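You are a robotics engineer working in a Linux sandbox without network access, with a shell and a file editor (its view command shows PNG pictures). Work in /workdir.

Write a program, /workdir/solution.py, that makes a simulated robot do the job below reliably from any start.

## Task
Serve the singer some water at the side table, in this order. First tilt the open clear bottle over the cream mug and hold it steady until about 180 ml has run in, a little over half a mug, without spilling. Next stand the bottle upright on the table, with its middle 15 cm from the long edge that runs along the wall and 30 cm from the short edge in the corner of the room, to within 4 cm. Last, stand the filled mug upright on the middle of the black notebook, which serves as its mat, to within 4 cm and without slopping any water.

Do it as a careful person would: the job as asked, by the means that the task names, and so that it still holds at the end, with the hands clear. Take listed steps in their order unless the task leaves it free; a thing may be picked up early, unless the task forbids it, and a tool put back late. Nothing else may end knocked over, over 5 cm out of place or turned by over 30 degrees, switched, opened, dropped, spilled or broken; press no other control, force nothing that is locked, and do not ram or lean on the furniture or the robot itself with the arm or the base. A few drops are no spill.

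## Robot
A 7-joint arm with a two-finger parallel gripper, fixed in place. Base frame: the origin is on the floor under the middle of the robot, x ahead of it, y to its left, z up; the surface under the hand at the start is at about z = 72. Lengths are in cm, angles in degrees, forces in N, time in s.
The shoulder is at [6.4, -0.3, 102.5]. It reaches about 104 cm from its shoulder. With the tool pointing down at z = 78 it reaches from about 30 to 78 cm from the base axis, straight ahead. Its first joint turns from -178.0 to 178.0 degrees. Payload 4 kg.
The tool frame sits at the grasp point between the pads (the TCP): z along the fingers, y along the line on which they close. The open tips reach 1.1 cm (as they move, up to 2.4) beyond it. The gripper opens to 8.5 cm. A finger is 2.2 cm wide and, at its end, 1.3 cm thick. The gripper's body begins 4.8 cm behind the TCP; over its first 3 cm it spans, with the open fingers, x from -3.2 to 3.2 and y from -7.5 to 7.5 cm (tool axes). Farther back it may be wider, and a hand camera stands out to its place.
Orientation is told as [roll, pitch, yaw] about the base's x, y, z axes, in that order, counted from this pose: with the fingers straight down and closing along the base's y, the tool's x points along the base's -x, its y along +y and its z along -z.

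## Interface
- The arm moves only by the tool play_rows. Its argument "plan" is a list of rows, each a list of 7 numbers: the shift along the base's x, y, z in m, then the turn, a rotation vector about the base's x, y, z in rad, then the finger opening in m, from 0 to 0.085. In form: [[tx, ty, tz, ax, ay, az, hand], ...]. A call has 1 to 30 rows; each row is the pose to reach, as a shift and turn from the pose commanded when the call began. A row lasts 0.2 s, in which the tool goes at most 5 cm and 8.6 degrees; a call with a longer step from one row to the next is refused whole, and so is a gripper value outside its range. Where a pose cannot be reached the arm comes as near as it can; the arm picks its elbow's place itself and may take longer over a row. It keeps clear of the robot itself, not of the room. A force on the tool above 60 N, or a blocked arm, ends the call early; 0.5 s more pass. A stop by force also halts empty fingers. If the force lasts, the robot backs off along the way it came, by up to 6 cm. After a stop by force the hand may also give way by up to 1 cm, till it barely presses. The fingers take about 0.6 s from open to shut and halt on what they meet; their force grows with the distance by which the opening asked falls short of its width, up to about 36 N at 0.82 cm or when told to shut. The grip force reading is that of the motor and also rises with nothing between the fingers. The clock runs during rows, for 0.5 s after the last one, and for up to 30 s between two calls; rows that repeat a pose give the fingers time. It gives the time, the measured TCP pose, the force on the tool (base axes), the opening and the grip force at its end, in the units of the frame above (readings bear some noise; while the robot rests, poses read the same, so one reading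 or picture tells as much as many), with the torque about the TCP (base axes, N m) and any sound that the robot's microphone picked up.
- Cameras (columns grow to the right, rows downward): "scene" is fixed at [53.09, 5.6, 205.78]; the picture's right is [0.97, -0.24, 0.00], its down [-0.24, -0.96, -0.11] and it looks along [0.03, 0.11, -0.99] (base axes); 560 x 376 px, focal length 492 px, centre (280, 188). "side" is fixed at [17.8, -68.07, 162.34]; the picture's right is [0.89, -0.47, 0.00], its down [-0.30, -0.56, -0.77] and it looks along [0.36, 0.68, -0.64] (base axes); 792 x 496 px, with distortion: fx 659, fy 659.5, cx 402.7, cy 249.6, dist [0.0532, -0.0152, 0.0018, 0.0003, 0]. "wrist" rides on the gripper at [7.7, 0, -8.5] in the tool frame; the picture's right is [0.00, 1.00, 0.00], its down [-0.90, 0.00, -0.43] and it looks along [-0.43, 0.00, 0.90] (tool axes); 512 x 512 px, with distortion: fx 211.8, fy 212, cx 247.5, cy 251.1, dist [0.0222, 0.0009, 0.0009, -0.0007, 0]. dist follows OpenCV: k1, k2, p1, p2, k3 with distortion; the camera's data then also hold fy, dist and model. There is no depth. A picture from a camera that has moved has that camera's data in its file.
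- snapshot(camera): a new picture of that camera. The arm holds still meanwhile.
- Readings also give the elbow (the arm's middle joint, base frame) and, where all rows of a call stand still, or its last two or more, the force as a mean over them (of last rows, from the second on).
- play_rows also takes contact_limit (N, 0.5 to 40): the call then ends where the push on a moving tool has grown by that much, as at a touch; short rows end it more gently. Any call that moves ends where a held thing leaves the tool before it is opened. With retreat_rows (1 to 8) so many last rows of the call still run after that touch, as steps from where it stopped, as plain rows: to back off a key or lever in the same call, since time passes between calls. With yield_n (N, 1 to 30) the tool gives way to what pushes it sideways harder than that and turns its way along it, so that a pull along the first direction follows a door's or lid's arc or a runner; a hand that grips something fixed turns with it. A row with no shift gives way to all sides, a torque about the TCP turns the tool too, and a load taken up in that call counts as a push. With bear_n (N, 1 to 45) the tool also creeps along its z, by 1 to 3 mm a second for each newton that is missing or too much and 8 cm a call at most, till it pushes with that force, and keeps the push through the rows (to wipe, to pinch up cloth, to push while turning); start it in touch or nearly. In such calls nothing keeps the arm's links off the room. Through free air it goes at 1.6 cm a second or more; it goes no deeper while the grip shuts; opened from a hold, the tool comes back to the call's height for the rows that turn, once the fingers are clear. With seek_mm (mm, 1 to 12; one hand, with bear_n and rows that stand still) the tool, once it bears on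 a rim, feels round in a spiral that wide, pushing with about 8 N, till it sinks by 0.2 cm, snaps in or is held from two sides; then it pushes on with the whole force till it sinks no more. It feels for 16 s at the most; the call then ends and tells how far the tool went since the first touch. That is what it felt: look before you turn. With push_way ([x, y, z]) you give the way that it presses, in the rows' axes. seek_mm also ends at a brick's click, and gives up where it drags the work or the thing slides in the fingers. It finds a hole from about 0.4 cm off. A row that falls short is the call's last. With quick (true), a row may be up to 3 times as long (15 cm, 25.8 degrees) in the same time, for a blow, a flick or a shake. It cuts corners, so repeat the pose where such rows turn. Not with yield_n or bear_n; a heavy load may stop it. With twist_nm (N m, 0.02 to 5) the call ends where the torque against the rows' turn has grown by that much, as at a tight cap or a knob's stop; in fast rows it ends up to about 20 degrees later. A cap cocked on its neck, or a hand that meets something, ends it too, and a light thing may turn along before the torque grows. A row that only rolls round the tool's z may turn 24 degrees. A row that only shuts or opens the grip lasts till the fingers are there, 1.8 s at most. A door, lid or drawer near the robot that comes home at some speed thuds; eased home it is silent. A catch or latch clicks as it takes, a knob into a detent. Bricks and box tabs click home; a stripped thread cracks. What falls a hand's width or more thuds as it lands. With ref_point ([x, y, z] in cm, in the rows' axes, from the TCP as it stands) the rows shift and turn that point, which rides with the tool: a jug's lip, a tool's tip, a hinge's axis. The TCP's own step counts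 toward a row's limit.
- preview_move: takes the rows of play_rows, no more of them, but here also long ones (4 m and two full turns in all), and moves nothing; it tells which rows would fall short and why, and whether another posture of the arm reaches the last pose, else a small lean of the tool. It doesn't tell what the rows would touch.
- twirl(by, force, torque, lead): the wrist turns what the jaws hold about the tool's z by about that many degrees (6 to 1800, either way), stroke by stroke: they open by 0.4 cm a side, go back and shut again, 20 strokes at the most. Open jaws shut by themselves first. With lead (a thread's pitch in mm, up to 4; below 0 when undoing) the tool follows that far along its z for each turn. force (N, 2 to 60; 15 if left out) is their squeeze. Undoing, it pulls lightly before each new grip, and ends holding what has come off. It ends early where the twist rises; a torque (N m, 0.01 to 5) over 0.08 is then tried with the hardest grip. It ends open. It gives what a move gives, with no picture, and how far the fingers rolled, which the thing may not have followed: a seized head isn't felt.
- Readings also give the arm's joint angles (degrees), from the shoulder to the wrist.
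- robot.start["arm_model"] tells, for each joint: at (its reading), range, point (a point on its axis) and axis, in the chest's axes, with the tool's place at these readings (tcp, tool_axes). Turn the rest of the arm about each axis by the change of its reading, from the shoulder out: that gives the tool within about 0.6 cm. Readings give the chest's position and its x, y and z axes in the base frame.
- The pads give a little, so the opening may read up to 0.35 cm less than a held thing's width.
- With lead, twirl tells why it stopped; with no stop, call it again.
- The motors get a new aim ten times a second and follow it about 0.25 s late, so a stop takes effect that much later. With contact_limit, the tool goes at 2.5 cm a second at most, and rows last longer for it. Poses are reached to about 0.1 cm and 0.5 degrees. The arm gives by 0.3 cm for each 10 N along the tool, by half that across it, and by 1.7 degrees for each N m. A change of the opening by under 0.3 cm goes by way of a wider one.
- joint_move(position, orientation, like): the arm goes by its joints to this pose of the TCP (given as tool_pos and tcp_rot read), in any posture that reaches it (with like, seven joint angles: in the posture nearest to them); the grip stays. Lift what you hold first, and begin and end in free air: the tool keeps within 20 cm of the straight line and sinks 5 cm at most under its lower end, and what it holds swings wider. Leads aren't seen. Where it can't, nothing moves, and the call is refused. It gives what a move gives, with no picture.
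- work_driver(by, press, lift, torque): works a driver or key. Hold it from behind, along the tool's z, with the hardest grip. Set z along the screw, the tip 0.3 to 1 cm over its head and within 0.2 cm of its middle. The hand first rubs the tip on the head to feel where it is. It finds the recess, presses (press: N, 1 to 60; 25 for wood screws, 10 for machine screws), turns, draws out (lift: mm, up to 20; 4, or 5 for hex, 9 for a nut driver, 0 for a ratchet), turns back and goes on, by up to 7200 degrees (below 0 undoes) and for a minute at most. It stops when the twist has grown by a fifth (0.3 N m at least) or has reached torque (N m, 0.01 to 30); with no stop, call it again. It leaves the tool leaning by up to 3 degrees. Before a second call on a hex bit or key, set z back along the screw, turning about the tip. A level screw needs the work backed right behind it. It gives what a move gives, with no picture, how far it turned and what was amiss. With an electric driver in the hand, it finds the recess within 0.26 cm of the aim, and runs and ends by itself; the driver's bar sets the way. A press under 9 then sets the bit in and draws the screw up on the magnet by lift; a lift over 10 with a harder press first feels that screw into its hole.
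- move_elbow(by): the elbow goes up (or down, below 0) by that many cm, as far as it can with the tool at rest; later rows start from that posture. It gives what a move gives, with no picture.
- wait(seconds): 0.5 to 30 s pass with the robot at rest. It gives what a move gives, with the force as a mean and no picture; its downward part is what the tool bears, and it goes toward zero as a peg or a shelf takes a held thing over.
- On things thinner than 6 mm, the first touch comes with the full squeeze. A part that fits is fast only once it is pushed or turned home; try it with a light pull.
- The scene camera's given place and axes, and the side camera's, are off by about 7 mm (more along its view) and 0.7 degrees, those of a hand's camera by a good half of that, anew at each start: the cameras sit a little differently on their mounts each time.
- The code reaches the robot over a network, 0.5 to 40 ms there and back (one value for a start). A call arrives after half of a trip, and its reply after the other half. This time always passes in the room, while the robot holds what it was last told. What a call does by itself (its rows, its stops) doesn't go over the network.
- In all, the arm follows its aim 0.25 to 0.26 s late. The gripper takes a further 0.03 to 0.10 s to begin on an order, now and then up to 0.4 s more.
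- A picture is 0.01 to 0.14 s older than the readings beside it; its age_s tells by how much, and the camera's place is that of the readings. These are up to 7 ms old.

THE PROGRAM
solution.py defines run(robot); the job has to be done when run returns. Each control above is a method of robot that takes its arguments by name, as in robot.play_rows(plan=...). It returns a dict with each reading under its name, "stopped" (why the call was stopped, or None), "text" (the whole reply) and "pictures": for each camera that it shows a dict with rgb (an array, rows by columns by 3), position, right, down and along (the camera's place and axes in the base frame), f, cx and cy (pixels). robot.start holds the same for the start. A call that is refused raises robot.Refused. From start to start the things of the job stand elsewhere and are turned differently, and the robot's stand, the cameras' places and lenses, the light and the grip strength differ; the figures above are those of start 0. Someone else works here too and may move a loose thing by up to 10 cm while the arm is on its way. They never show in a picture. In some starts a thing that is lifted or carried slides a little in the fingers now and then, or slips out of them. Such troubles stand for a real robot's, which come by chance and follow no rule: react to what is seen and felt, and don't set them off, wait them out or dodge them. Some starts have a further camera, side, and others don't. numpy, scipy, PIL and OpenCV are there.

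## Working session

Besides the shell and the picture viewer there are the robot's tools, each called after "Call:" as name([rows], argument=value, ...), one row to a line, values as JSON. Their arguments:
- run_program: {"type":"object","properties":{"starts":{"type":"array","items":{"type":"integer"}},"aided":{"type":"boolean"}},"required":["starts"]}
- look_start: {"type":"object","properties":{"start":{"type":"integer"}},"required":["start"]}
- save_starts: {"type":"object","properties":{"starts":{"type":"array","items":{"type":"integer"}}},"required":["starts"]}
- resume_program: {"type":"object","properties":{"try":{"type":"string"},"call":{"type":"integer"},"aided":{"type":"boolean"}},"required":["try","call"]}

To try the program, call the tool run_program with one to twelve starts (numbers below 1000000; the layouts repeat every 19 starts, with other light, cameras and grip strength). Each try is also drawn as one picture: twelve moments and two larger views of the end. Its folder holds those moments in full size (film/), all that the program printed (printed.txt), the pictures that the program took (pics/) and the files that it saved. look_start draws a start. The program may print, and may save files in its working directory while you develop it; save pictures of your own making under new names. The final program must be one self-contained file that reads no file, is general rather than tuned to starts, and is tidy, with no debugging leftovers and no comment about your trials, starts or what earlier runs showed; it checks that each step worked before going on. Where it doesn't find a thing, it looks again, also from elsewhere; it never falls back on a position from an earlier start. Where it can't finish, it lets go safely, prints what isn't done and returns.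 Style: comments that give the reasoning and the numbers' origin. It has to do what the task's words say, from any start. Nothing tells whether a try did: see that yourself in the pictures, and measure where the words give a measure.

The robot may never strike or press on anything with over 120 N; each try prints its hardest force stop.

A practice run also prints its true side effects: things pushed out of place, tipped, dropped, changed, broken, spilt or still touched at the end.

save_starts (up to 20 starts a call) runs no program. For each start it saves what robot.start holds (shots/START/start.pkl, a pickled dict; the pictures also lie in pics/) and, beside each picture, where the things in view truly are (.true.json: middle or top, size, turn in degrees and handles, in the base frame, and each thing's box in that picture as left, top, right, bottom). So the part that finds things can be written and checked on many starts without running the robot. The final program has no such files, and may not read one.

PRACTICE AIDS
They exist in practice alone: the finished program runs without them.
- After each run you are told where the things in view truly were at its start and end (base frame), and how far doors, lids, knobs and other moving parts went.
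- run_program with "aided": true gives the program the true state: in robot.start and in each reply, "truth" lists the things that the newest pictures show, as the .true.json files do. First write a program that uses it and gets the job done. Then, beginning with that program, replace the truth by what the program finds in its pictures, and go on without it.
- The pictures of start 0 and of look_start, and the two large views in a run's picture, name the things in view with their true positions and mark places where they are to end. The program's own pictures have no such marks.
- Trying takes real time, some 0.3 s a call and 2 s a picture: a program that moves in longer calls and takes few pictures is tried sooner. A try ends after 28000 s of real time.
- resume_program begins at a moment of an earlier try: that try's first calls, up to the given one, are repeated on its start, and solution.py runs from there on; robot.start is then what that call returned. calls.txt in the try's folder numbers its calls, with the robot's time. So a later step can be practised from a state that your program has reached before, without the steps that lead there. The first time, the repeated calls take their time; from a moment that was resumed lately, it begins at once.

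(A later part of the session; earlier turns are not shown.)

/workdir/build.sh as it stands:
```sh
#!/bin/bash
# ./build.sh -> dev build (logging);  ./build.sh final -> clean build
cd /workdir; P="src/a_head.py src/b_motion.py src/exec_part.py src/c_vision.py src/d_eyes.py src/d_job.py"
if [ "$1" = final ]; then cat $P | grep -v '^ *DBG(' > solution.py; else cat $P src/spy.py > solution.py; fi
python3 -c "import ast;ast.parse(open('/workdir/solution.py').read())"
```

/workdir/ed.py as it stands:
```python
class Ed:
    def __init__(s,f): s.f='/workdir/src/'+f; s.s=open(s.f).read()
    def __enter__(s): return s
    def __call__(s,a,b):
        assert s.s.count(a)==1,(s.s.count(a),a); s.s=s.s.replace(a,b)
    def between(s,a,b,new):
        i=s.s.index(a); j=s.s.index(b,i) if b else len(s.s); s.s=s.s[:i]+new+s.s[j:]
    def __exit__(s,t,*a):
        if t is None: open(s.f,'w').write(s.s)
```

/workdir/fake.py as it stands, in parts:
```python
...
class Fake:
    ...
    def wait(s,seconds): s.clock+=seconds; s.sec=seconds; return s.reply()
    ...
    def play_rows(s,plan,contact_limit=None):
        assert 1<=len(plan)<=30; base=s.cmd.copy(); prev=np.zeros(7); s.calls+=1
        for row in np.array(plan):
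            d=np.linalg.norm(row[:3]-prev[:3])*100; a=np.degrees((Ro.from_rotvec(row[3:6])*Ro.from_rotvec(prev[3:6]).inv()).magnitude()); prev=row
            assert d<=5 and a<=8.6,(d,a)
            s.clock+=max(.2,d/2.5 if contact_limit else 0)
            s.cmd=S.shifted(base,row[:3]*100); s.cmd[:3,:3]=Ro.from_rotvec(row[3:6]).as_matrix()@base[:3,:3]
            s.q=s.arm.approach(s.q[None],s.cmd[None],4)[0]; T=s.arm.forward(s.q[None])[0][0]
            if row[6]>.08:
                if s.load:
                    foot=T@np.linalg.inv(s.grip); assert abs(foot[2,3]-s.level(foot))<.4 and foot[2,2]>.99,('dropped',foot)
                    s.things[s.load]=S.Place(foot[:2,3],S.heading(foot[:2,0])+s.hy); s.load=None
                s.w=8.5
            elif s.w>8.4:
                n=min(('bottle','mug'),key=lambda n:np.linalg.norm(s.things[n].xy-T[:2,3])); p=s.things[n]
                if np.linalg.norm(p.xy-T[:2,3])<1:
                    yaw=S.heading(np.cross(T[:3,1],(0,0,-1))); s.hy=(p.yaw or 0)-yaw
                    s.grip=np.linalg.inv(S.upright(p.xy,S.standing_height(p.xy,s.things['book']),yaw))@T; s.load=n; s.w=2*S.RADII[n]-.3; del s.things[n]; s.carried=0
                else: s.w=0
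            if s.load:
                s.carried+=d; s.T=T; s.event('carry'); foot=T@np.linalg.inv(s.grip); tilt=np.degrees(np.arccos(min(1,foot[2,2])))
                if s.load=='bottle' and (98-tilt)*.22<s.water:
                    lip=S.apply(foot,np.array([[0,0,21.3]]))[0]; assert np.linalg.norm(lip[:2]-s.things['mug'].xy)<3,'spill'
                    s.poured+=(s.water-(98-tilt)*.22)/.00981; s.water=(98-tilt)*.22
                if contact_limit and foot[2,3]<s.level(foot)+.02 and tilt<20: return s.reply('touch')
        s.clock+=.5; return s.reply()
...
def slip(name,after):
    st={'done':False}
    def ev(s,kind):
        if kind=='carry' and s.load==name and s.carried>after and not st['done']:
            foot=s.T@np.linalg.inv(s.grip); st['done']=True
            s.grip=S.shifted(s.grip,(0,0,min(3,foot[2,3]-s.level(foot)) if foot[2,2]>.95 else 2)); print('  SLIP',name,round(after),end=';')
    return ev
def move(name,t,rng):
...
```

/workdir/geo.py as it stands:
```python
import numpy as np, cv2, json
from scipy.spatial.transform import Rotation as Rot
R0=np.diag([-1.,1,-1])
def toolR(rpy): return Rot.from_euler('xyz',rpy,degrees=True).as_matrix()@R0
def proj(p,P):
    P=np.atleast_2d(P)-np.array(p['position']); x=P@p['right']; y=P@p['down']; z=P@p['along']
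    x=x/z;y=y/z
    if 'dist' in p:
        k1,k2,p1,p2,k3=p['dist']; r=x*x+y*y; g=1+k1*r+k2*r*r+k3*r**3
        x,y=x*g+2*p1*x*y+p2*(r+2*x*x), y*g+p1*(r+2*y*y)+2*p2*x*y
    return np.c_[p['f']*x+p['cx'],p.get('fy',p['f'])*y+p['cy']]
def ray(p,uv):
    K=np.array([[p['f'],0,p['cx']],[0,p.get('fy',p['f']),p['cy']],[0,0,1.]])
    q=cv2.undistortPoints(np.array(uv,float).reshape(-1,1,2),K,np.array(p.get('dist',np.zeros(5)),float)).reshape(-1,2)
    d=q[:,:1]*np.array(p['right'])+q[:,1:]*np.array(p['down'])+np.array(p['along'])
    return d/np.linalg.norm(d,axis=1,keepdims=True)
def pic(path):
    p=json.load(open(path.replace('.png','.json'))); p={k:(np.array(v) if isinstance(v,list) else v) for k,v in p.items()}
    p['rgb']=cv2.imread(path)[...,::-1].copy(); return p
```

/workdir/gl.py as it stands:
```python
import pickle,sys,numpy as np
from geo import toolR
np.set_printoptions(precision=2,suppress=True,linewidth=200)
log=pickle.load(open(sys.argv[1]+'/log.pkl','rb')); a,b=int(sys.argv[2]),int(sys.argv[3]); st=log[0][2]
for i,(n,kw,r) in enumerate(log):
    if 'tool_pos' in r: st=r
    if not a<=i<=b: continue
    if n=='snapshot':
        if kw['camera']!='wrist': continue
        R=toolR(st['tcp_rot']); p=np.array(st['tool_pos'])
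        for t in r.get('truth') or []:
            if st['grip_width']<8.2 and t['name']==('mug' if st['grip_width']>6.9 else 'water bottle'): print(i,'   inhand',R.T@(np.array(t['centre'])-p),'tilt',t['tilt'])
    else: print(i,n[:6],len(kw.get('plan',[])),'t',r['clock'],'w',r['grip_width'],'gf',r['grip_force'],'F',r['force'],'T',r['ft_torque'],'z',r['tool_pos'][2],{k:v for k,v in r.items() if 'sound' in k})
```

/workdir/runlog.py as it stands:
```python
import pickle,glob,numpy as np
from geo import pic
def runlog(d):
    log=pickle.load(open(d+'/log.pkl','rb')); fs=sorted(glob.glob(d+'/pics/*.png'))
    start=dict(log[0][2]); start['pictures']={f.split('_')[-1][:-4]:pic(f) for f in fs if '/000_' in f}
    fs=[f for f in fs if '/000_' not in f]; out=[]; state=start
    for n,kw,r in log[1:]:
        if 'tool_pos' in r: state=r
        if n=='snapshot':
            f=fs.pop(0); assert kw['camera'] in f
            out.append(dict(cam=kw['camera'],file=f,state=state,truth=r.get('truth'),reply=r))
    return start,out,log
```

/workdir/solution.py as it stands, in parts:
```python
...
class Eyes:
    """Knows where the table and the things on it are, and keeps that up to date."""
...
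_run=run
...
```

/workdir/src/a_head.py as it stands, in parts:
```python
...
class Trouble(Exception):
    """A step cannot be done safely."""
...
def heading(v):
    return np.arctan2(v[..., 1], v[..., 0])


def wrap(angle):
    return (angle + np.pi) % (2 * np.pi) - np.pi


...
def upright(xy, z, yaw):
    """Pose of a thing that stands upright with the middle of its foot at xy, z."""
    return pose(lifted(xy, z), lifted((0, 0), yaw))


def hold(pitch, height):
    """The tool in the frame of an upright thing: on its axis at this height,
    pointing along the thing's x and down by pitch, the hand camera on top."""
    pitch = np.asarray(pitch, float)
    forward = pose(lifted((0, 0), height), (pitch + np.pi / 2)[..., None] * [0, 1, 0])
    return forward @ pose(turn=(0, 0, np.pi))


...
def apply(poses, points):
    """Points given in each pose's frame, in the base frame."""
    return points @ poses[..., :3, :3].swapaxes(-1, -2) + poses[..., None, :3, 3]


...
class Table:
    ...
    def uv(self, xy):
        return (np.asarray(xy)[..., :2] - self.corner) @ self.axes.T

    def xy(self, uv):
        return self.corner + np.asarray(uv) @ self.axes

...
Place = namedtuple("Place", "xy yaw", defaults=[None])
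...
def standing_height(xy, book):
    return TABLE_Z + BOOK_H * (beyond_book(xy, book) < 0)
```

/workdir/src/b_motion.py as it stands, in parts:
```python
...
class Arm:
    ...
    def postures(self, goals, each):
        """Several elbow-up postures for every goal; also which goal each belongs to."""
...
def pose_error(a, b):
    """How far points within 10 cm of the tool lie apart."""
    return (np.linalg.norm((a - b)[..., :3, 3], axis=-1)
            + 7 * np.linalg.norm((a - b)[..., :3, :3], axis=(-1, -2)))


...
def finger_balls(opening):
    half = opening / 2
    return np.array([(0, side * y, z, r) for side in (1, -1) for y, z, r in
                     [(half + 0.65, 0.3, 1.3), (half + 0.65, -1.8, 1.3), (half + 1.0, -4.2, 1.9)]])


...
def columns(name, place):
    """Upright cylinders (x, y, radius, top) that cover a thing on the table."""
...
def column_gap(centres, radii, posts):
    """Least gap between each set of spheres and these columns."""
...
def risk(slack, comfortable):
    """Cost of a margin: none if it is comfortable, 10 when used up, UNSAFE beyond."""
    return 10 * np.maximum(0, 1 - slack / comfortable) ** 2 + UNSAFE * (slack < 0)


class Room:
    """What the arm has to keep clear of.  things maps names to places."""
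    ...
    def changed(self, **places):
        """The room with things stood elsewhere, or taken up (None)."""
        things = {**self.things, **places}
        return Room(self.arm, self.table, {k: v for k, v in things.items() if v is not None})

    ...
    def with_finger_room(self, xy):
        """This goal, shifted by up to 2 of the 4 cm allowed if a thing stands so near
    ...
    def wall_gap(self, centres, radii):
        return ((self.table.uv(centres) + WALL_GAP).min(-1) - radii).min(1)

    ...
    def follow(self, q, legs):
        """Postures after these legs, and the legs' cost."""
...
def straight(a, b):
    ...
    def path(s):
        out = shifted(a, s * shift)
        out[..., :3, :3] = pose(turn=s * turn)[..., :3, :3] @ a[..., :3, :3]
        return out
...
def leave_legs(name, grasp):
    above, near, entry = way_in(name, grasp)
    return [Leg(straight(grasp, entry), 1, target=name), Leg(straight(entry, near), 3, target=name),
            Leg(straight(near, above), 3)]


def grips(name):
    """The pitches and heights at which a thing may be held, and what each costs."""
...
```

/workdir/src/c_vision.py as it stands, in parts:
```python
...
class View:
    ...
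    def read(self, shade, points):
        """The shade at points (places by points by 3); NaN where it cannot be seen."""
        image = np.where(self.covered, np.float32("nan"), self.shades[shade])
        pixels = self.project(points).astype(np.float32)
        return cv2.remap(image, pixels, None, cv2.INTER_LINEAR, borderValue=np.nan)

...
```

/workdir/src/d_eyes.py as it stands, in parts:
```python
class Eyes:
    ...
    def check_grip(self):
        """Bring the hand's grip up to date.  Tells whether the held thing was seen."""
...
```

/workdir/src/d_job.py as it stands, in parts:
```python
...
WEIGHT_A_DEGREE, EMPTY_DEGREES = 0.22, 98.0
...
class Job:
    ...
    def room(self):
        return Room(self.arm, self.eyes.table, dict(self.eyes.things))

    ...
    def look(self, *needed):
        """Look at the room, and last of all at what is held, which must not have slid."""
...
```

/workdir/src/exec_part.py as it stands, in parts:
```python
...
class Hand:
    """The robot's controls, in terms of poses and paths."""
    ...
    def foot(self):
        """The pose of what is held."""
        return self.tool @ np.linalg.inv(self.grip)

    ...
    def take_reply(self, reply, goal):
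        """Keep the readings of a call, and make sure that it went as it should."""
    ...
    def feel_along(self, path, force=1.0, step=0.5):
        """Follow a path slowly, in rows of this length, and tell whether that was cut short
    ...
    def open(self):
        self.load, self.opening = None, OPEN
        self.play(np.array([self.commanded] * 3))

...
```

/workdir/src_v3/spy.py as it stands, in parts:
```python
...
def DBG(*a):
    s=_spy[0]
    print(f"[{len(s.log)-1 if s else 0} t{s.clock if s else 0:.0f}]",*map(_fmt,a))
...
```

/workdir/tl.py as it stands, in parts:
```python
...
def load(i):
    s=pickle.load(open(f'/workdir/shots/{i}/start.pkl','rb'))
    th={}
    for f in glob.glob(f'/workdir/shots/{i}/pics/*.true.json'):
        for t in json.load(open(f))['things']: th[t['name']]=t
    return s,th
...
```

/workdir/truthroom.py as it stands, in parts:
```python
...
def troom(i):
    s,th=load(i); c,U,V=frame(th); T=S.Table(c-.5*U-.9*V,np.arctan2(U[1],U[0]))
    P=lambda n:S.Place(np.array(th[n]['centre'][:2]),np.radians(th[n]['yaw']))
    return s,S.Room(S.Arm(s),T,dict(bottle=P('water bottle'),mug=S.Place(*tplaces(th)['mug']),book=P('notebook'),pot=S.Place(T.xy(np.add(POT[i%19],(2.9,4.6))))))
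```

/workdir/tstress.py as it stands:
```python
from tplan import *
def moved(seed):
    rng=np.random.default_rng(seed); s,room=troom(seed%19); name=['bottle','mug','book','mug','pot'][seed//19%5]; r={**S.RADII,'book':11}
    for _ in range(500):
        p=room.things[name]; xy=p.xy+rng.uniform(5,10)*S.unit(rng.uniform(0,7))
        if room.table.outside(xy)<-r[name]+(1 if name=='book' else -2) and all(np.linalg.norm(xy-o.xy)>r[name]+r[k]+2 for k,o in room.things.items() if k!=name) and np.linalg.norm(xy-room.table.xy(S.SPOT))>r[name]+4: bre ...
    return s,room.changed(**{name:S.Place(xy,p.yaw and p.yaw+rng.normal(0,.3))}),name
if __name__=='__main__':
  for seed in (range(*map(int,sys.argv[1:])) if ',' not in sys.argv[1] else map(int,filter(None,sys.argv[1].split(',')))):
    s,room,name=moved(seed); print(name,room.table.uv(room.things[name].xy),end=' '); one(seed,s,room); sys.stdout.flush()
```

```bash
cd /workdir; for d in runs/014*; do echo -n "${d: -2} "; grep -E "\] (poured|tilt) " $d/out.txt | sed -E 's/^\[[0-9]+ t([0-9]+)\] (tilt|poured) //' | (head -1; tail -3) | tr '\n' '|';  grep -E "\] (poured|tilt) " $d/out.txt | sed -E 's/^\[[0-9]+ t([0-9]+)\] (tilt|poured) //' | tail -3 | tr '\n' '|'; grep "\] carry" $d/out.txt | grep -o "side=\S*" | tail -1; done; grep -vE "\] (book|pot|cap|bottle|mug|go|held|survey|tilt) " runs/014_start62/out.txt | cut -c1-130 | awk '/stand the mug/{f=1} f' | head -40
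```

```text
53 0.00 3.15|89.68 1.57 2.25|91.25 0.57 1.51|178.39 1.40|side=[1.57]
54 0.00 3.17|87.58 2 2.55|89.58 1.75 1.79|170.23 1.50|side=[1.57]
55 0.00 3.16|87.63 1.68 2.32|89.31 1.71 1.77|166.16 1.53|side=[1.57]
56 0.00 3.17|89.58 1.52 2.24|91.10 0.21 1.45|177.37 1.43|side=[1.57]
57 0.00 3.20|164.12 1.59|91.05 0.12 1.46|179.41 1.44|side=[1.57]
58 0.00 3.20|89.45 1.37 2.19|90.82 0.62 1.57|180.43 1.43|side=[1.22]
59 0.00 3.15|89.68 1.34 2.12|91.01 0.53 1.50|172.27 1.46|side=[1.57]
60 0.00 3.18|89.54 1.41 2.19|90.95 0.80 1.59|167.18 1.54|side=[1.22]
61 0.00 3.21|89.40 1.48 2.26|90.89 0.48 1.55|184.51 1.40|side=[-1.57]
62 0.00 3.17|87.58 2 2.72|89.58 1.53 1.74|168.20 1.52|side=[1.57]
63 0.00 3.14|89.72 2 2.55|91.72 1.12 1.62|176.35 1.41|side=[1.22]
64 0.00 3.16|89.63 1.70 2.33|91.33 0.57 1.52|186.54 1.33|side=[1.22]
While trying to stand the mug on the notebook: the mug has slid in the fingers
[238 t455] grip -0.00 -0.00 0.77
[239 t458] STOP play_rows stopped in row 3: the force on the tool changed by as much as was asked; the commanded pose now lies on 
[239 t458] touch True -0.01 [-0.2, 0.4, -2.5]
[251 t480] plan mug [9.63] kind=1 yaw=3.67 handle=0.52 turn=0.56 end_yaw=-2.06 before=7.26 height=74.80 bulge=0.00
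[266 t515] grip 0.09 -0.00 0.78
[272 t518] grip 0.04 -0.04 0.79
[272 t518] carry [2.37] handle=[0.52] turn=[0.55] end_yaw=[-2.07] before=[0.] height=[74.8] bulge=[0.]
[277 t520] grip 0.01 -0.02 0.79
[278 t524] STOP play_rows stopped in row 12: the force on the tool changed by as much as was asked; the commanded pose now lies on
While trying to stand the mug on the notebook: the mug slid down or met something
[279 t524] grip 0.06 -0.21 0.83
[281 t530] STOP play_rows stopped in row 4: the force on the tool changed by as much as was asked; the commanded pose now lies on 
[281 t530] touch True 0.32 [0.4, 0.5, -4.2]
[293 t552] plan mug [6.08] kind=1 yaw=3.67 handle=0.47 turn=0.68 end_yaw=-1.94 before=4.48 height=74.80 bulge=0.00
[308 t589] grip 0.06 -0.05 0.80
While trying to stand the mug on the notebook: the mug did not come up
[311 t592] grip -0.51 -3.03 0.76
[312 t594] STOP play_rows stopped in row 4: the force on the tool changed by as much as was asked; the commanded pose now lies on 
[312 t594] touch True -0.07 [0.9, -0.6, -2.6]
[324 t616] plan mug [5.87] kind=1 yaw=3.67 handle=0.42 turn=0.68 end_yaw=-1.94 before=4.24 height=74.80 bulge=0.00
[339 t652] grip 0.11 -0.05 0.79
[345 t655] grip 0.03 -0.03 0.79
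[345 t655] carry [1.57] handle=[0.47] turn=[0.67] end_yaw=[-1.95] before=[0.] height=[74.8] bulge=[0.]
[349 t655] grip 0.02 -0.03 0.78
[354 t661] grip -0.01 -0.04 0.80
[359 t666] grip 0.00 -0.03 0.80
[364 t672] grip 0.04 -0.04 0.80
[369 t677] grip 0.03 0.01 0.79
[374 t682] grip -0.02 0.02 0.78
[379 t687] grip -0.02 0.09 0.78
[384 t693] grip 0.02 0.02 0.76
[385 t697] STOP play_rows stopped in row 15: the force on the tool changed by as much as was asked; the commanded pose now lies on
[385 t697] touch True 0.01 [-0.5, 0.1, -3.8]
Done: 168 ml poured, the bottle 0.1 cm and the mug 0.3 cm from their places
```

```bash
cd /workdir; d=runs/014_start59; awk -F'[[ ]' '$2>=219 && $2<=258' $d/out.txt | grep -vE "\] (pot|cap|bottle|go) " | cut -c1-120; python3 gl.py $d 214 250 | cut -c1-120; python3 - <<'E'
import cv2,numpy as np
from runlog import runlog
st,snaps,log=runlog('runs/014_start59')
idx=[i for i,(n,kw,r) in enumerate(log) if n=='snapshot']
print([(i,s['cam']) for i,s in zip(idx,snaps) if 218<=i<=258])
E
```

```text
[219 t354] book (69.4,-6.0,101)b0.64/2.1 (69.8,-6.0,101)
[220 t354] grip -0.01 0.04 0.65
[220 t354] held [-0.1  0.   6.3] 72.00
[220 t354] carry [0.72] handle=[0.28] turn=[-0.35] end_yaw=[0.52] before=[0.] height=[74.8] bulge=[0.]
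[224 t357] book (69.4,-6.0,101)b0.64/2.1 (69.4,-6.0,101)
[225 t357] grip -0.01 0.04 0.65
[225 t357] held [-0.1  0.   6.3] 72.00
[229 t362] book (69.6,-6.2,101)b0.66/1.9 (69.4,-6.0,101)
[230 t362] grip 0.00 0.08 0.64
[230 t362] held [-0.1  0.   6.3] 72.00
[231 t368] STOP play_rows stopped in row 16: the force on the tool changed by as much as was asked; the commanded pose n
[232 t368] grip -0.05 -0.59 0.76
[232 t368] held [-0.04  0.    6.89] 72.00
[235 t368] book (69.6,-6.4,101)b0.67/1.7 (69.6,-6.2,101)
[236 t368] grip -0.00 -0.01 0.76
[236 t368] held [-0.04  0.    6.89] 72.00
[236 t368] carry [0.58] handle=[0.28] turn=[0.07] end_yaw=[0.72] before=[0.] height=[74.8] bulge=[0.]
[240 t371] book (69.6,-6.4,102)b0.68/1.8 (69.6,-6.4,101)
[241 t371] grip -0.06 -0.04 0.76
[241 t371] held [-0.04  0.    6.89] 72.00
[245 t375] book (69.6,-6.2,101)b0.66/1.9 (69.6,-6.4,102)
[246 t375] grip -0.04 -0.03 0.76
[246 t375] held [-0.04  0.    6.89] 72.00
[248 t383] STOP play_rows stopped in row 5: the force on the tool changed by as much as was asked; the commanded pose no
[248 t383] touch True 0.10 [0.0, 0.4, -3.1]
[258 t396] survey book=(73.1,-12.8,101)b0.65/2.3 pot=(56.2,44.1)b0.70/2.0 cap=(67.8,23.9)b0.75/3.0 mug=(60.7,4.4)b0.59/3
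[258 t396] mug (60.7,4.4)b0.59/3.0 (60.7,4.4)
[258 t396] plan mug [3.21] kind=1 yaw=0.70 handle=0.30 turn=-0.27 end_yaw=0.43 before=2.43 height=74.80 bulge=0.00
215 play_r 4 t 352.3 w 7.9 gf 27.1 F [-0.2, -0.5, -4.7] T [-0.01, 0.03, 0.03] z 81.14 {}
216 wait 0 t 353.8 w 7.9 gf 27.7 F [-0.6, 0.0, -4.2] T [0.0, 0.02, -0.03] z 81.1 {}
221 play_r 3 t 357.0 w 7.9 gf 27.4 F [0.2, -0.7, -4.8] T [-0.03, 0.0, 0.02] z 81.1 {}
226 play_r 16 t 362.2 w 7.9 gf 27.6 F [0.5, 0.7, -4.5] T [0.0, 0.02, -0.02] z 80.97 {}
231 play_r 16 t 367.7 w 7.9 gf 27.7 F [0.2, -0.7, -4.7] T [0.02, -0.01, 0.03] z 81.02 {}
237 play_r 3 t 370.9 w 7.9 gf 27.7 F [0.1, -0.5, -5.0] T [-0.02, 0.0, 0.01] z 81.72 {}
242 play_r 12 t 375.3 w 7.9 gf 27.6 F [0.0, -0.5, -5.8] T [-0.02, 0.04, 0.01] z 81.82 {}
247 play_r 21 t 381.5 w 7.9 gf 27.5 F [0.8, -0.4, -5.3] T [-0.01, 0.03, 0.02] z 79.39 {}
248 play_r 21 t 383.1 w 7.9 gf 28.0 F [0.0, 0.4, -3.1] T [0.01, -0.01, 0.06] z 78.99 {}
249 play_r 3 t 384.4 w 8.53 gf 0.0 F [0.0, -0.4, -0.2] T [0.0, -0.02, -0.02] z 78.98 {}
250 play_r 4 t 385.7 w 8.53 gf 0.1 F [0.9, 0.4, 0.0] T [-0.01, 0.04, 0.03] z 79.03 {}
[(218, 'wrist'), (219, 'side'), (220, 'wrist'), (222, 'scene'), (223, 'wrist'), (224, 'side'), (225, 'wrist'), (227, 'scene'), (228, 'wrist'), (229, 'side'), (230, 'wrist'), (232, 'wrist'), (233, 'scene'), (234, 'wrist'), (235, 'side'), (236, 'wrist'), (238, 'scene'), (239, 'wrist'), (240, 'side'), (241, 'wrist'), (243, 'scene'), (244, 'wrist'), (245, 'side'), (246, 'wrist'), (253, 'wrist'), (255, 'wrist'), (258, 'wrist')]
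```

```bash
cd /workdir; python3 - <<'E'
import cv2,numpy as np
from runlog import runlog
st,snaps,log=runlog('runs/014_start59')
idx=[i for i,(n,kw,r) in enumerate(log) if n=='snapshot']
ims=[]
for i,s in zip(idx,snaps):
    if i in(246,253,255,258):
        im=cv2.resize(cv2.imread(s['file']),(380,380)); cv2.putText(im,str(i),(5,20),0,.7,(0,255,0),2); ims.append(im)
cv2.imwrite('pics/a.jpg',np.hstack(ims))
for i in range(249,259): print(i,log[i][0],log[i][2].get('tool_pos'),log[i][2].get('force'),log[i][2].get('sound'))
E
```

```text
249 play_rows [60.74, 4.49, 78.98] [0.0, -0.4, -0.2] None
250 play_rows [58.79, 2.84, 79.03] [0.9, 0.4, 0.0] None
251 play_rows [57.17, 1.41, 86.07] [-0.6, 1.0, 0.4] None
252 play_rows [57.05, 1.39, 99.43] [0.1, 0.2, -0.6] None
253 snapshot None None None
254 joint_move [64.91, -7.0, 106.41] [-0.2, 0.4, -0.1] None
255 snapshot None None None
256 joint_move [54.85, 19.79, 108.91] [0.3, -0.3, -0.4] None
257 joint_move [36.29, 34.83, 111.58] [0.2, -0.5, -0.9] None
258 snapshot None None None
```

View /workdir/pics/a.jpg

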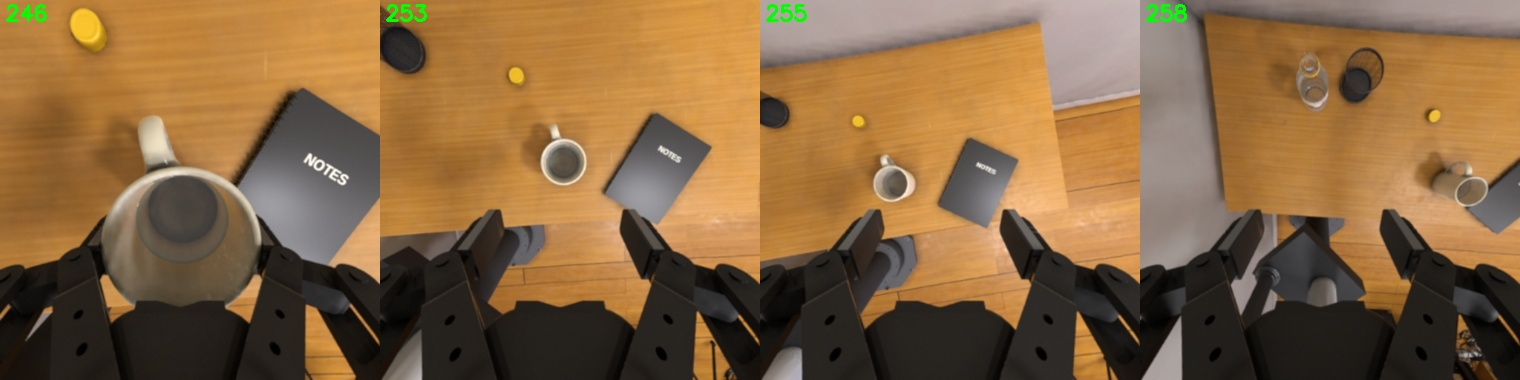

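```bash
cd /workdir; for d in runs/013* runs/014*; do awk -v d=${d: -2} '/^While/{w=$0; sub(/.*: the /,"",w); f=1; next} f&&/\] grip /{print d,w,"| before",last,"| after",$4,$5,$6; f=0} /\] grip /{last=$4" "$5" "$6}' $d/out.txt; done | sed 's/slid down or met something/STOP/'; grep -h "\] grip " runs/014*/out.txt | awk '{print $6}' | sort -n | awk '{a[NR]=$1} END{print a[1],a[2],a[3],a[int(NR*.02)],a[int(NR*.1)],a[int(NR/2)],NR}'; grep -h "\] touch" runs/014*/out.txt | awk '{printf "%s ",$5}'
```

```text
41 mug STOP | before -0.09 0.05 0.66 | after 0.00 -0.12 0.73
45 mug STOP | before 0.04 -0.07 0.43 | after -0.11 -0.36 0.48
47 bottle STOP | before -0.06 0.05 0.74 | after -0.37 -0.30 0.74
47 mug STOP | before -0.05 0.06 0.52 | after -0.00 -0.16 0.63
47 mug STOP | before 0.10 0.17 0.41 | after 0.11 -0.22 0.44
49 mug STOP | before 0.01 0.15 0.66 | after 0.07 -0.07 0.75
53 bottle has slid in the fingers | before 0.41 -2.45 0.60 | after 0.05 -0.11 0.60
53 mug STOP | before -0.03 0.10 0.72 | after -0.14 -0.12 0.84
55 mug STOP | before 0.03 0.12 0.70 | after 0.03 -0.27 0.81
55 mug STOP | before -0.06 0.05 0.69 | after 0.07 -0.38 0.76
59 mug STOP | before 0.01 0.03 0.70 | after -0.01 -0.20 0.75
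59 mug STOP | before -0.02 0.16 0.70 | after 0.03 -0.31 0.73
59 mug STOP | before 0.00 0.08 0.64 | after -0.05 -0.59 0.76
60 mug STOP | before 0.01 -0.09 0.65 | after -0.05 -0.15 0.75
60 mug STOP | before -0.04 0.12 0.69 | after 0.07 -0.07 0.70
61 bottle STOP | before -0.01 0.02 0.71 | after -0.34 -0.33 0.71
61 bottle STOP | before 0.03 0.04 0.73 | after -0.15 -0.29 0.72
61 mug STOP | before -0.03 0.09 0.83 | after 0.04 -0.08 0.83
62 bottle STOP | before -0.02 0.02 0.71 | after -0.28 -0.26 0.72
62 bottle STOP | before 0.05 0.02 0.71 | after -0.16 -0.21 0.72
62 bottle STOP | before 0.02 0.02 0.71 | after -0.32 -2.67 0.61
62 mug has slid in the fingers | before -0.39 -2.97 0.77 | after -0.00 -0.00 0.77
62 mug STOP | before 0.01 -0.02 0.79 | after 0.06 -0.21 0.83
62 mug did not come up | before 0.06 -0.05 0.80 | after -0.51 -3.03 0.76
64 mug STOP | before -0.10 0.01 0.50 | after 0.29 -2.73 0.65
64 mug STOP | before 0.17 -0.17 0.58 | after 0.11 -2.68 0.61
64 mug STOP | before 0.06 0.01 0.54 | after 0.07 -0.49 0.64
0.34 0.36 0.36 0.45 0.60 0.70 424
0.25 0.04 0.27 0.02 -0.00 0.01 0.29 0.49 0.24 -0.01 -0.02 -0.29 0.03 0.00 0.02 0.01 0.10 0.30 0.19 0.10 0.01 0.20 0.27 0.17 0.02 0.09 0.35 0.05 0.26 0.00 0.82 0.28 0.28 -0.03 -0.01 0.32 -0.07 0.01 0.02 0.01 0.22 0.14 0.10 0.15 0.01 
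```

```bash
cd /workdir; f=$(grep -l "touch True 0.82" runs/014*/out.txt); echo $f; grep -B14 "touch True 0.82" $f | grep -vE "\] (book|pot|cap|mug|bottle) " | cut -c1-110; n=$(grep "touch True 0.82" $f | sed -E 's/^\[([0-9]+).*/\1/'); python3 gl.py $(dirname $f) $((n-8)) $((n+2)) | cut -c1-130; grep -A12 "touch True 0.82" $f | grep survey | cut -c1-200;  f=$(grep -l "touch True 0.49" runs/014*/out.txt); echo $f; grep -B9 "touch True 0.49" $f | grep -vE "\] (book|pot|cap|mug|bottle) " | cut -c1-110
```

```text
runs/014_start62/out.txt
[29 t59] grip -0.01 0.02 0.72
[29 t59] held [-0.08  0.    9.83] 18.00
[29 t59] carry [6.5] handle=[-0.52] turn=[0.74] side=[1.57] end_yaw=[1.27] before=[0.] height=[74.8] bulge=[0.
[33 t59] grip -0.02 0.02 0.71
[33 t59] held [-0.08  0.    9.83] 18.00
[34 t67] STOP play_rows stopped in row 6: the force on the tool changed by as much as was asked; the commanded
While trying to pour 180 ml into the mug: the bottle slid down or met something
[35 t67] grip -0.28 -0.26 0.72
[35 t67] held [-0.08  0.    9.83] 18.00
[36 t72] STOP play_rows stopped in row 19: the force on the tool changed by as much as was asked; the commande
[36 t72] touch True 0.82 [0.3, 0.4, -3.4]
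34 play_r 16 t 66.7 w 5.98 gf 18.6 F [0.3, 0.6, -4.0] T [0.0, 0.0, 0.01] z 84.53 {}
36 play_r 20 t 71.5 w 5.98 gf 19.3 F [0.3, 0.4, -3.4] T [0.0, 0.0, 0.02] z 82.65 {}
37 play_r 3 t 72.8 w 8.53 gf 0.0 F [0.1, -0.7, 0.1] T [-0.01, 0.04, 0.0] z 82.66 {}
38 play_r 4 t 74.1 w 8.53 gf 0.1 F [-0.1, 0.2, -0.2] T [-0.01, -0.03, -0.03] z 82.57 {}
[48 t92] survey book=(48.7,-57.0,83)b0.70/1.5 pot=(74.4,-22.7)b0.66/2.9 cap=(68.3,-45.2)b0.73/2.0 mug=(45.5,10.8)b0.65/1.9 bottle=(48.3,-19.1)b0.65/2.4
runs/014_start55/out.txt
[171 t270] grip 0.03 0.12 0.70
[171 t270] held [-0.07  0.    6.48] 72.00
[172 t275] STOP play_rows stopped in row 13: the force on the tool changed by as much as was asked; the comman
While trying to stand the mug on the notebook: the mug slid down or met something
[173 t275] grip 0.03 -0.27 0.81
[173 t275] held [-0.07  0.    6.48] 72.00
[174 t280] STOP play_rows stopped in row 21: the force on the tool changed by as much as was asked; the comman
[174 t280] touch True 0.49 [-0.2, 1.1, -1.8]
```

```bash
cd /workdir; rm -rf src_v4; cp -r src src_v4; python3 - <<'E'
from ed import Ed
with Ed('exec_part.py') as e:
    e.between('    def weight(self, seconds):',None,'''    def mean_force(self, seconds):
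        """Its noise is about 0.16 N in a mean over 1 s, and falls with the root of the time."""
        self.take_reply(self.robot.wait(seconds=seconds), self.commanded)
        return np.array(self.state["mean force"])

    def weight(self, seconds):
        return -self.mean_force(seconds)[2]


''')
with Ed('d_job.py') as e:
    e('''        room = self.look()
        for _ in range(5):
            plan, xy''','''        room = self.look()
        for _ in range(8):
            plan, xy''')
    e('''plan anew whenever something has been moved.  Gives''','''plan anew whenever something has moved.  Gives''')
    e('raise Trouble("things keep being moved")','raise Trouble("the way is interrupted again and again")')
    e('''over the table.  Tells whether the room stayed as planned."""''','''over the table.  Tells whether all went as planned."""''')
    e('''                raise Trouble(f"the {hand.load} slid down or met something")
''','''                # A slide in the fingers jolts the hand as a touch does, but leaves no push.
                if np.linalg.norm(hand.mean_force(1)[:2]) > 0.6 or not self.eyes.check_grip():
                    raise Trouble(f"the {hand.load} has met something")
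                self.look()
                return False
''')
    e.between('''        xy, top, yaw = hand.foot''','''        self.eyes.things[name] = Place(xy''','''        xy, yaw = hand.foot[:2, 3], heading(hand.foot[:2, 0])
        level, heights = standing_height(xy, self.eyes.things["book"]), [np.inf]
        end = upright(xy, min(hand.foot[2, 3], level) - 2, yaw) @ hand.grip
        while True:
            # Rows of 0.12 cm: the stop comes 0.25 s late, which then presses with under 10 N.
            begin = upright(xy, hand.foot[2, 3], yaw) @ hand.grip
            if not hand.feel_along(straight(begin, end), force=2.5, step=0.12):
                raise Trouble(f"the {name} met nothing to stand on")
            heights.append(hand.foot[2, 3])
            DBG("touch", heights[-1] - level, hand.state["force"])
            # A slide can feel like a touch, so one that comes early has to come twice.
            if heights[-1] < level + 0.4 or heights[-1] > heights[-2] - 0.3:
                break
''')
    e('''        # The flow dies down in 3 s.  Then a weighing that is good to 4 ml sets the last step.
''','''        # The flow dies down in 3 s.  Then a weighing that is good to 4 ml sets the last step,
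        # in which only 0.17 N a degree run out, since the tail of that flow isn't waited for.
''')
    e('np.clip(lack / WEIGHT_A_DEGREE, 0, 3)','np.clip(lack / 0.17, 0, 3)')
    e('tries[text] > 8','tries[text] > 10')
E
./build.sh; python3 - <<'E'
s=open('/workdir/fake.py').read()
s=s.replace("min(3,foot[2,3]-s.level(foot)) if foot[2,2]>.95 else 2)","min(3 if round(after)%2 else .4,foot[2,3]-s.level(foot)) if foot[2,2]>.95 else .4); s.jolt=True;".rstrip(';').replace("); s.jolt=True",")")+"").replace("print('  SLIP',name","s.jolt=True; print('  SLIP',name")
s=s.replace("if contact_limit and foot[2,3]<s.level(foot)+.02 and tilt<20: return","j,s.jolt=s.jolt,False\n                if contact_limit and (j or foot[2,3]<s.level(foot)+.02 and tilt<20): return").replace("    sec=1\n","    sec=1; jolt=False\n")
open('/workdir/fake.py','w').write(s)
E
grep -n "s.grip=S.shifted" fake.py; export OMP_NUM_THREADS=1; python3 fake.py 38 46 > f0.txt & python3 fake.py 46 54 > f1.txt; wait; cut -c1-330 f0.txt f1.txt | sed 's/ ml poured, the bottle//; s/cm and the mug//'
```

```text
67:            s.grip=S.shifted(s.grip,(0,0,min(3 if round(after)%2 else .4,foot[2,3]-s.level(foot)) if foot[2,2]>.95 else .4)); s.jolt=True; print('  SLIP',name,round(after),end=';')
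38   MOVE mug [48. 36.];  SLIP bottle 35;B: the bottle slid |   SLIP mug 16;Done: 189 0.0  0.0 cm |  true 187 14 9 9 4 11 3 2 t267 cpu20
39   MOVE pot [56. 13.];  SLIP bottle 36;  SLIP mug 33;M: the mug slid | Done: 196 0.0  0.0 cm |  true 200 14 10 5 4 4 2 0 3 1 t255 cpu26
40   MOVE mug [19. 19.];  SLIP bottle 51;M: no safe way was found | M: no safe way was found | M: no safe way was found | M: no safe way was found | M: no safe way was found | M: no safe way was found | M: no safe way was found | M: no safe way was found | M: no safe way was found | M: no safe way was found | Not done: M |  true
41   MOVE book [75. 26.];  SLIP bottle 67;  SLIP mug 46;Done: 200 0.0  0.0 cm |  true 189 18 16 12 5 15 1 1 t217 cpu30
42   MOVE mug [53. 11.];  SLIP bottle 54;  SLIP mug 27;M: the mug slid | Done: 202 0.0  0.0 cm |  true 199 14 12 8 7 1 14 11 5 3 t282 cpu40
43   MOVE book [80. 30.];  SLIP bottle 46;  SLIP mug 4;Done: 193 0.0  0.0 cm |  true 191 11 7 0 6 2 2 t224 cpu17
44   MOVE book [73. 33.];  SLIP bottle 9;P: the bottle slid |   SLIP mug 16;Done: 192 0.0  0.0 cm |  true 185 18 16 13 16 12 6 9 2 1 t265 cpu41
45   MOVE book [84. 39.];  SLIP bottle 41;  SLIP mug 32;Done: 197 0.8  0.0 cm |  true 190 29 21 11 15 1 1 t233 cpu17
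46   MOVE book [86. 27.];  SLIP bottle 63;B: the bottle slid |   SLIP mug 6;Done: 199 0.0  0.0 cm |  true 197 20 19 15 7 13 7 16 2 2 t265 cpu29
47   MOVE mug [ 8. 18.];  SLIP bottle 52;  SLIP mug 45;M: the mug slid | Done: 204 0.0  0.0 cm |  true 198 19 14 3 18 3 5 1 t271 cpu24
48   MOVE book [75. 29.];  SLIP bottle 28;  SLIP mug 36;Done: 196 0.7  0.0 cm |  true 187 26 21 35 20 14 4 1 t247 cpu16
49   MOVE bottle [70. 24.];  SLIP bottle 26;  SLIP mug 36;Done: 198 0.0  0.0 cm |  true 191 41 36 31 25 6 2 1 t221 cpu19
50   MOVE pot [62. 14.];  SLIP bottle 55;B: the bottle slid |   SLIP mug 50;Done: 187 0.0  0.0 cm |  true 189 15 10 1 5 1 9 3 1 t283 cpu25
51   MOVE mug [ 6. 19.];  SLIP bottle 66;  SLIP mug 19;M: the mug slid | Done: 196 0.0  0.0 cm |  true 200 32 26 20 18 13 5 12 3 t279 cpu26
52   MOVE mug [27. 29.];  SLIP bottle 43;P: the bottle slid |   SLIP mug 35;M: the mug slid | Done: 190 0.0  0.0 cm |  true 190 28 22 26 20 14 4 1 4 1 t312 cpu32
53   MOVE pot [76. 16.];  SLIP bottle 2;  SLIP mug 43;M: the mug slid | Done: 192 0.0  1.9 cm |  true 196 17 10 1 5 1 t226 cpu19
```

View /workdir/runs/014_start58/film.png

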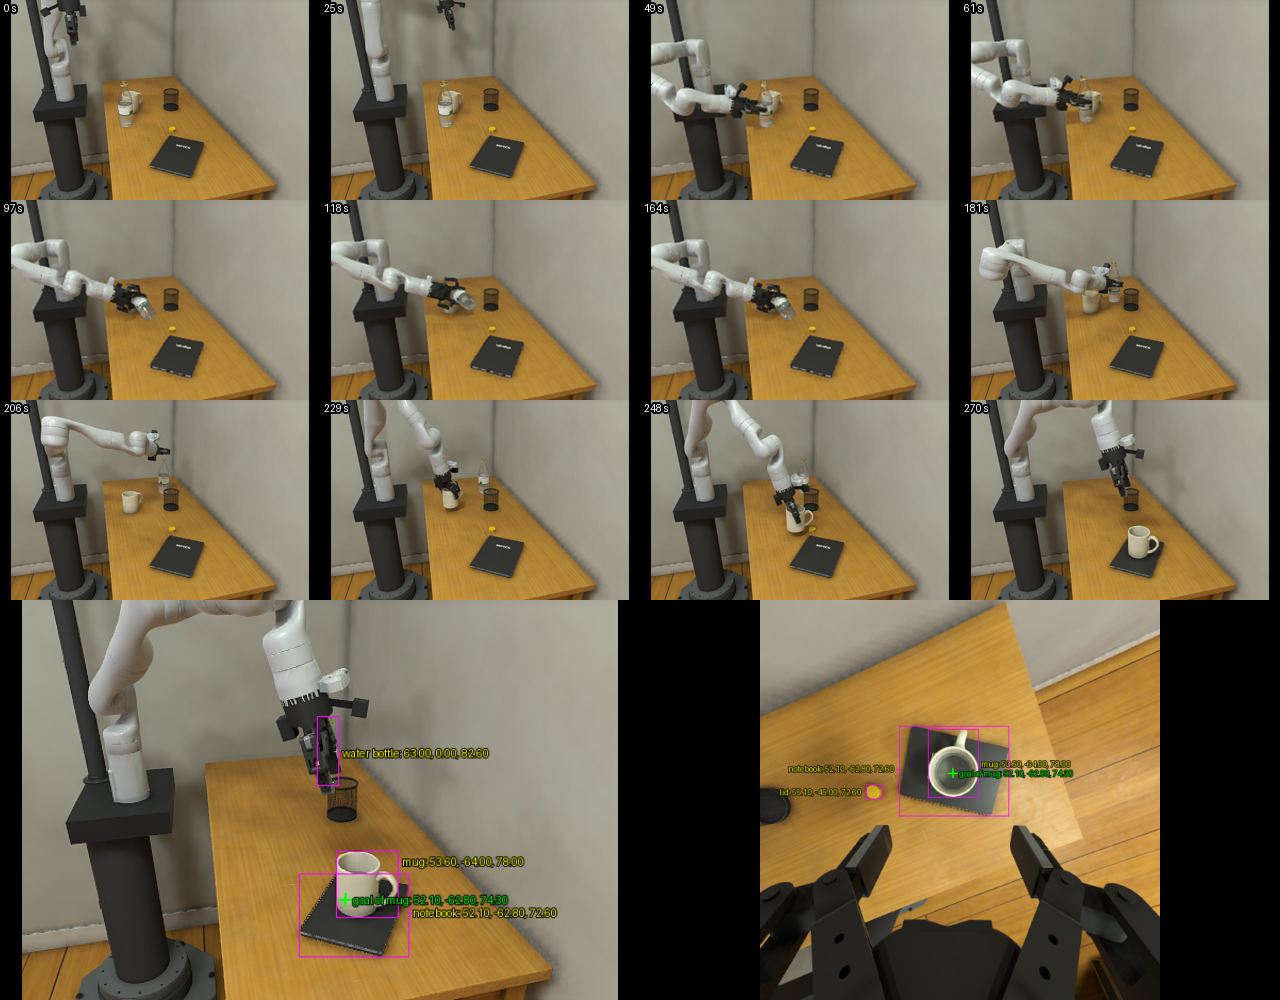

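```bash
cd /workdir; export OMP_NUM_THREADS=1; sed -i 's/only 0.17 N a degree/only 0.18 N a degree/; s#lack / 0.17#lack / 0.18#' src/d_job.py; ./build.sh; cat > t40.py <<'E'
from fake import *
from tstress import moved
def case(seed):
    rng=np.random.default_rng(seed); start,room=troom(seed%19)
    ev=[slip('bottle',rng.uniform(1,70)),slip('mug',rng.uniform(1,60)),move(rng.choice(['bottle','mug','book','pot']),rng.uniform(7,16),rng)]
    F=Fake(start,room,ev); F.clock=20; ev[2](F,'joint'); return S.Room(room.arm,room.table,F.things),F.q
def diag(room,q0):
    T=room.table; room=room.changed(bottle=S.Place(room.changed(bottle=None).with_finger_room(T.xy(S.SPOT))))
    print({k:T.uv(p.xy).round(1).tolist() for k,p in room.things.items()},'handle',round(np.degrees(S.wrap(T.yaw-room.things['mug'].yaw))),'base',T.uv(np.array([6,0])).round())
    pitch,height,_=S.grips('mug'); pl=room.things['mug']; rows=[]
    for k in range(5):
        for yaw in range(0,360,10):
            G=S.upright(pl.xy,72,np.radians(yaw))@S.hold(pitch[k],height[k]); q,w=room.arm.postures(G[None],8)
            if not len(q): continue
            balls=np.vstack([S.HAND,S.finger_balls(8.5)]); gaps={}
            for leg in S.leave_legs('mug',G):
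                for s in np.linspace(0,1,4):
                    c=S.apply(leg.path(s)[None],balls[:,:3])
                    for n,posts in(('bot',S.columns('bottle',room.things['bottle'])),('pot',S.columns('pot',room.things['pot'])),('han',S.columns('handle',pl))):
                        gaps[n]=min(gaps.get(n,9),S.column_gap(c,balls[:,3],posts)[0])
                    gaps['wall']=min(gaps.get('wall',9),room.wall_gap(c,balls[:,3])[0])
            r0=S.Room(room.arm,T,{k:room.things[k] for k in('mug','book')}); r0.posts=lambda without=None:[]
            rows.append((min(gaps.values()),k,round(np.degrees(S.wrap(T.yaw-np.radians(yaw)))),{n:round(float(g),1) for n,g in gaps.items()},round(r0.follow(q,S.leave_legs('mug',np.tile(G,(len(q),1,1))))[1].min())))
    for r in sorted(rows,key=lambda r:-r[0])[:7]: print(r[1:])
r,q=case(40); diag(r,q); diag(moved(28)[1],q)
E
python3 t40.py
```

```text
  MOVE mug [19. 19.];{'bottle': [28.1, 15.5], 'mug': [19.3, 19.2], 'book': [83.9, 38.5], 'pot': [39.1, 12.6]} handle -159 base [35. 79.]
(1, 35, {'bot': 1.3, 'pot': 9.0, 'han': 1.1, 'wall': 8.3}, 3195)
(1, 25, {'bot': 2.1, 'pot': 9.0, 'han': 1.1, 'wall': 7.3}, 1662)
(1, 15, {'bot': 1.7, 'pot': 9.0, 'han': 1.1, 'wall': 6.6}, 1656)
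(1, 5, {'bot': 1.0, 'pot': 9.0, 'han': 1.1, 'wall': 6.3}, 1656)
(1, 45, {'bot': 0.7, 'pot': 9.0, 'han': 0.9, 'wall': 6.9}, 6029)
(1, -5, {'bot': 0.5, 'pot': 9.0, 'han': 0.7, 'wall': 6.3}, 1652)
(0, 35, {'bot': 0.4, 'pot': 9.0, 'han': 1.9, 'wall': 9.0}, 0)
{'bottle': [32.0, 14.8], 'mug': [22.9, 11.5], 'book': [78.9, 41.5], 'pot': [42.9, 15.6]} handle 75 base [30. 79.]
(0, 75, {'bot': 0.8, 'pot': 9.0, 'han': 2.5, 'wall': 2.6}, 1537)
(1, 15, {'bot': 0.3, 'pot': 9.0, 'han': 0.3, 'wall': 2.5}, 5316)
(0, -125, {'bot': 0.2, 'pot': 9.0, 'han': 1.7, 'wall': 2.9}, 4)
(0, 65, {'bot': 0.0, 'pot': 9.0, 'han': 2.5, 'wall': 3.0}, 1535)
(3, -75, {'bot': -0.0, 'pot': 9.0, 'han': -0.0, 'wall': 9.0}, 11)
(0, 85, {'bot': -0.1, 'pot': 9.0, 'han': 2.5, 'wall': 2.4}, 1671)
(1, 5, {'bot': 0.5, 'pot': 9.0, 'han': -0.5, 'wall': 3.6}, 2411)
```

```bash
cd /workdir; export OMP_NUM_THREADS=1; python3 - <<'E'
from ed import Ed
with Ed('b_motion.py') as e:
    e('''        cost += risk(gap - 0.5, 3)
''','''        # The spheres are some 0.5 cm larger than the hand; that is used only as a last resort.
        cost += risk(gap, 3.5) + 5 * risk(gap, 0.7)
''')
E
./build.sh; python3 t40.py >/dev/null; for d in runs/01[034]*; do ls $d/pics/000_side.png >/dev/null 2>&1 || echo -n "noside:${d: -2} "; done; echo; cat > replay.py <<'E'
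# replays a logged run through its own solution.py and records the state at every Eyes.update
import sys,pickle,glob,importlib.util,io,contextlib,numpy as np
from geo import pic
def capture(d):
    sp=importlib.util.spec_from_file_location('old',d+'/solution.py'); M=importlib.util.module_from_spec(sp); sp.loader.exec_module(M); M.DBG=lambda *a:None
    log=pickle.load(open(d+'/log.pkl','rb')); fs=sorted(glob.glob(d+'/pics/*.png')); out=[]
    class R:
        class Refused(Exception): pass
        start=dict(log[0][2]); i=0; files=[f for f in fs if '/000_' not in f]; used=[]
        def __getattr__(s,n):
            def f(**kw):
                s.i+=1; m,k,r=log[s.i]; assert m==n,(s.i,m,n)
                if n=='snapshot': fn=s.files.pop(0); s.used.append((kw['camera'],fn)); r={**r,'pictures':{kw['camera']:pic(fn)}}
                return r
            return f
    r=R(); r.start['pictures']={f.split('_')[-1][:-4]:pic(f) for f in fs if '/000_' in f}; old=M.Eyes.update
    def update(self,*needed,cameras=None):
        n=len(r.used); f=sys._getframe(1); who=f.f_code.co_name; who=who+str(f.f_locals['stage']) if who=='approach' else f.f_back.f_code.co_name if who=='look' else who
        rec=dict(run=d,call=r.i,who=who,needed=needed,state=self.hand.state,load=self.hand.load,grip=self.hand.grip,shift=self.shift,corr=dict(self.corrections),table=(self.table.corner,self.table.yaw),before={k:tuple(v) for k,v in self.things.items()})
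        res=old(self,*needed,cameras=cameras); rec.update(files=r.used[n:],after={k:tuple(v) for k,v in self.things.items()}); rec['state']={k:v for k,v in rec['state'].items() if k!='pictures'}; out.append(rec); return res
    M.Eyes.update=update
    with contextlib.redirect_stdout(io.StringIO()):
        try: M._run(r)
        except AssertionError as e: print('diverged',e,file=sys.stderr)
    pickle.dump((dict(log[0][2]),out),open(d+'/looks.pkl','wb')); print(d,len(out),r.i,len(log)-1,flush=True)
if __name__=='__main__':
    for d in sys.argv[1:]: capture(d)
E
python3 replay.py runs/014_start5[3-8] & python3 replay.py runs/014_start59 runs/014_start6[0-4]; wait
```

```text
runs/014_start53 1 16 255
runs/014_start59 1 16 304
runs/014_start54 5 36 185
runs/014_start60 14 109 254
runs/014_start55 1 17 277
runs/014_start56 6 39 189
runs/014_start57 6 40 184
runs/014_start58 1 18 164
runs/014_start61 24 188 320
runs/014_start62 1 18 392
runs/014_start63 6 40 165
runs/014_start64 12 95 292diverged (16, 'snapshot', 'play_rows')
diverged (16, 'play_rows', 'joint_move')
diverged (36, 'snapshot', 'play_rows')
diverged (109, 'joint_move', 'snapshot')
diverged (17, 'snapshot', 'play_rows')
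diverged (39, 'snapshot', 'play_rows')
diverged (40, 'snapshot', 'play_rows')
diverged (18, 'snapshot', 'play_rows')
diverged (188, 'snapshot', 'play_rows')
diverged (18, 'snapshot', 'play_rows')
diverged (40, 'snapshot', 'play_rows')
diverged (95, 'snapshot', 'play_rows')
```

```bash
cd /workdir; export OMP_NUM_THREADS=1; for d in runs/* shots/*; do ls $d/pics/000_scene.png >/dev/null 2>&1 && (ls $d/pics/000_side.png >/dev/null 2>&1 || echo -n "noside:$d "); done; echo; cat geo.py | grep -A8 "def pic"; python3 - <<'E'
s=open('replay.py').read()
s=s.replace("s.i+=1; m,k,r=log[s.i]; assert m==n,(s.i,m,n)","""assert s.i+1<len(log),'end'
                if n=='snapshot':
                    while log[s.i+1][0]!=n:
                        s.i+=1; s.last=log[s.i][2]; H[0].state=s.last; H[0].commanded=H[0].tool
                elif log[s.i+1][0]!=n:
                    assert n=='play_rows' or n=='joint_move',(s.i,n); return {**s.last,'stopped':None}
                s.i+=1; m,k,r=log[s.i]
                if n!='snapshot': s.last=r
                else: assert k==kw,(s.i,k,kw)""")
s=s.replace("    r=R();","""    H=[]; init=M.Hand.__init__
    def hi(self,robot): init(self,robot); H.append(self)
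    def tr(self,reply,goal,old=M.Hand.take_reply):
        self.state,prev=reply,self.state; g=self.tool; self.state=prev; old(self,reply,g if M.pose_error(g,goal)>1 else goal)
    M.Hand.__init__=hi; M.Hand.take_reply=tr
    r=R();""")
open('replay.py','w').write(s)
E
python3 replay.py runs/014_start5[3-8] & python3 replay.py runs/014_start59 runs/014_start6[0-4]; wait
```

```text
def pic(path):
    p=json.load(open(path.replace('.png','.json'))); p={k:(np.array(v) if isinstance(v,list) else v) for k,v in p.items()}
    p['rgb']=cv2.imread(path)[...,::-1].copy(); return p
runs/014_start59 0 14 304
runs/014_start53 0 13 255
runs/014_start60 0 7 254
runs/014_start54 0 8 185
runs/014_start61 0 8 320
runs/014_start55 0 14 277
runs/014_start62 0 15 392
runs/014_start56 0 13 189
runs/014_start63 0 7 165
runs/014_start64 0 13 292
runs/014_start57 0 14 184
runs/014_start58 0 15 164diverged (14, {'camera': 'wrist'}, {'camera': 'side'})
diverged (13, {'camera': 'wrist'}, {'camera': 'side'})
diverged (7, {'camera': 'scene'}, {'camera': 'side'})
diverged (8, {'camera': 'scene'}, {'camera': 'side'})
diverged (8, {'camera': 'scene'}, {'camera': 'side'})
diverged (14, {'camera': 'wrist'}, {'camera': 'side'})
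diverged (15, {'camera': 'wrist'}, {'camera': 'side'})
diverged (13, {'camera': 'wrist'}, {'camera': 'side'})
diverged (7, {'camera': 'scene'}, {'camera': 'side'})
diverged (13, {'camera': 'wrist'}, {'camera': 'side'})
diverged (14, {'camera': 'wrist'}, {'camera': 'side'})
diverged (15, {'camera': 'wrist'}, {'camera': 'side'})
```

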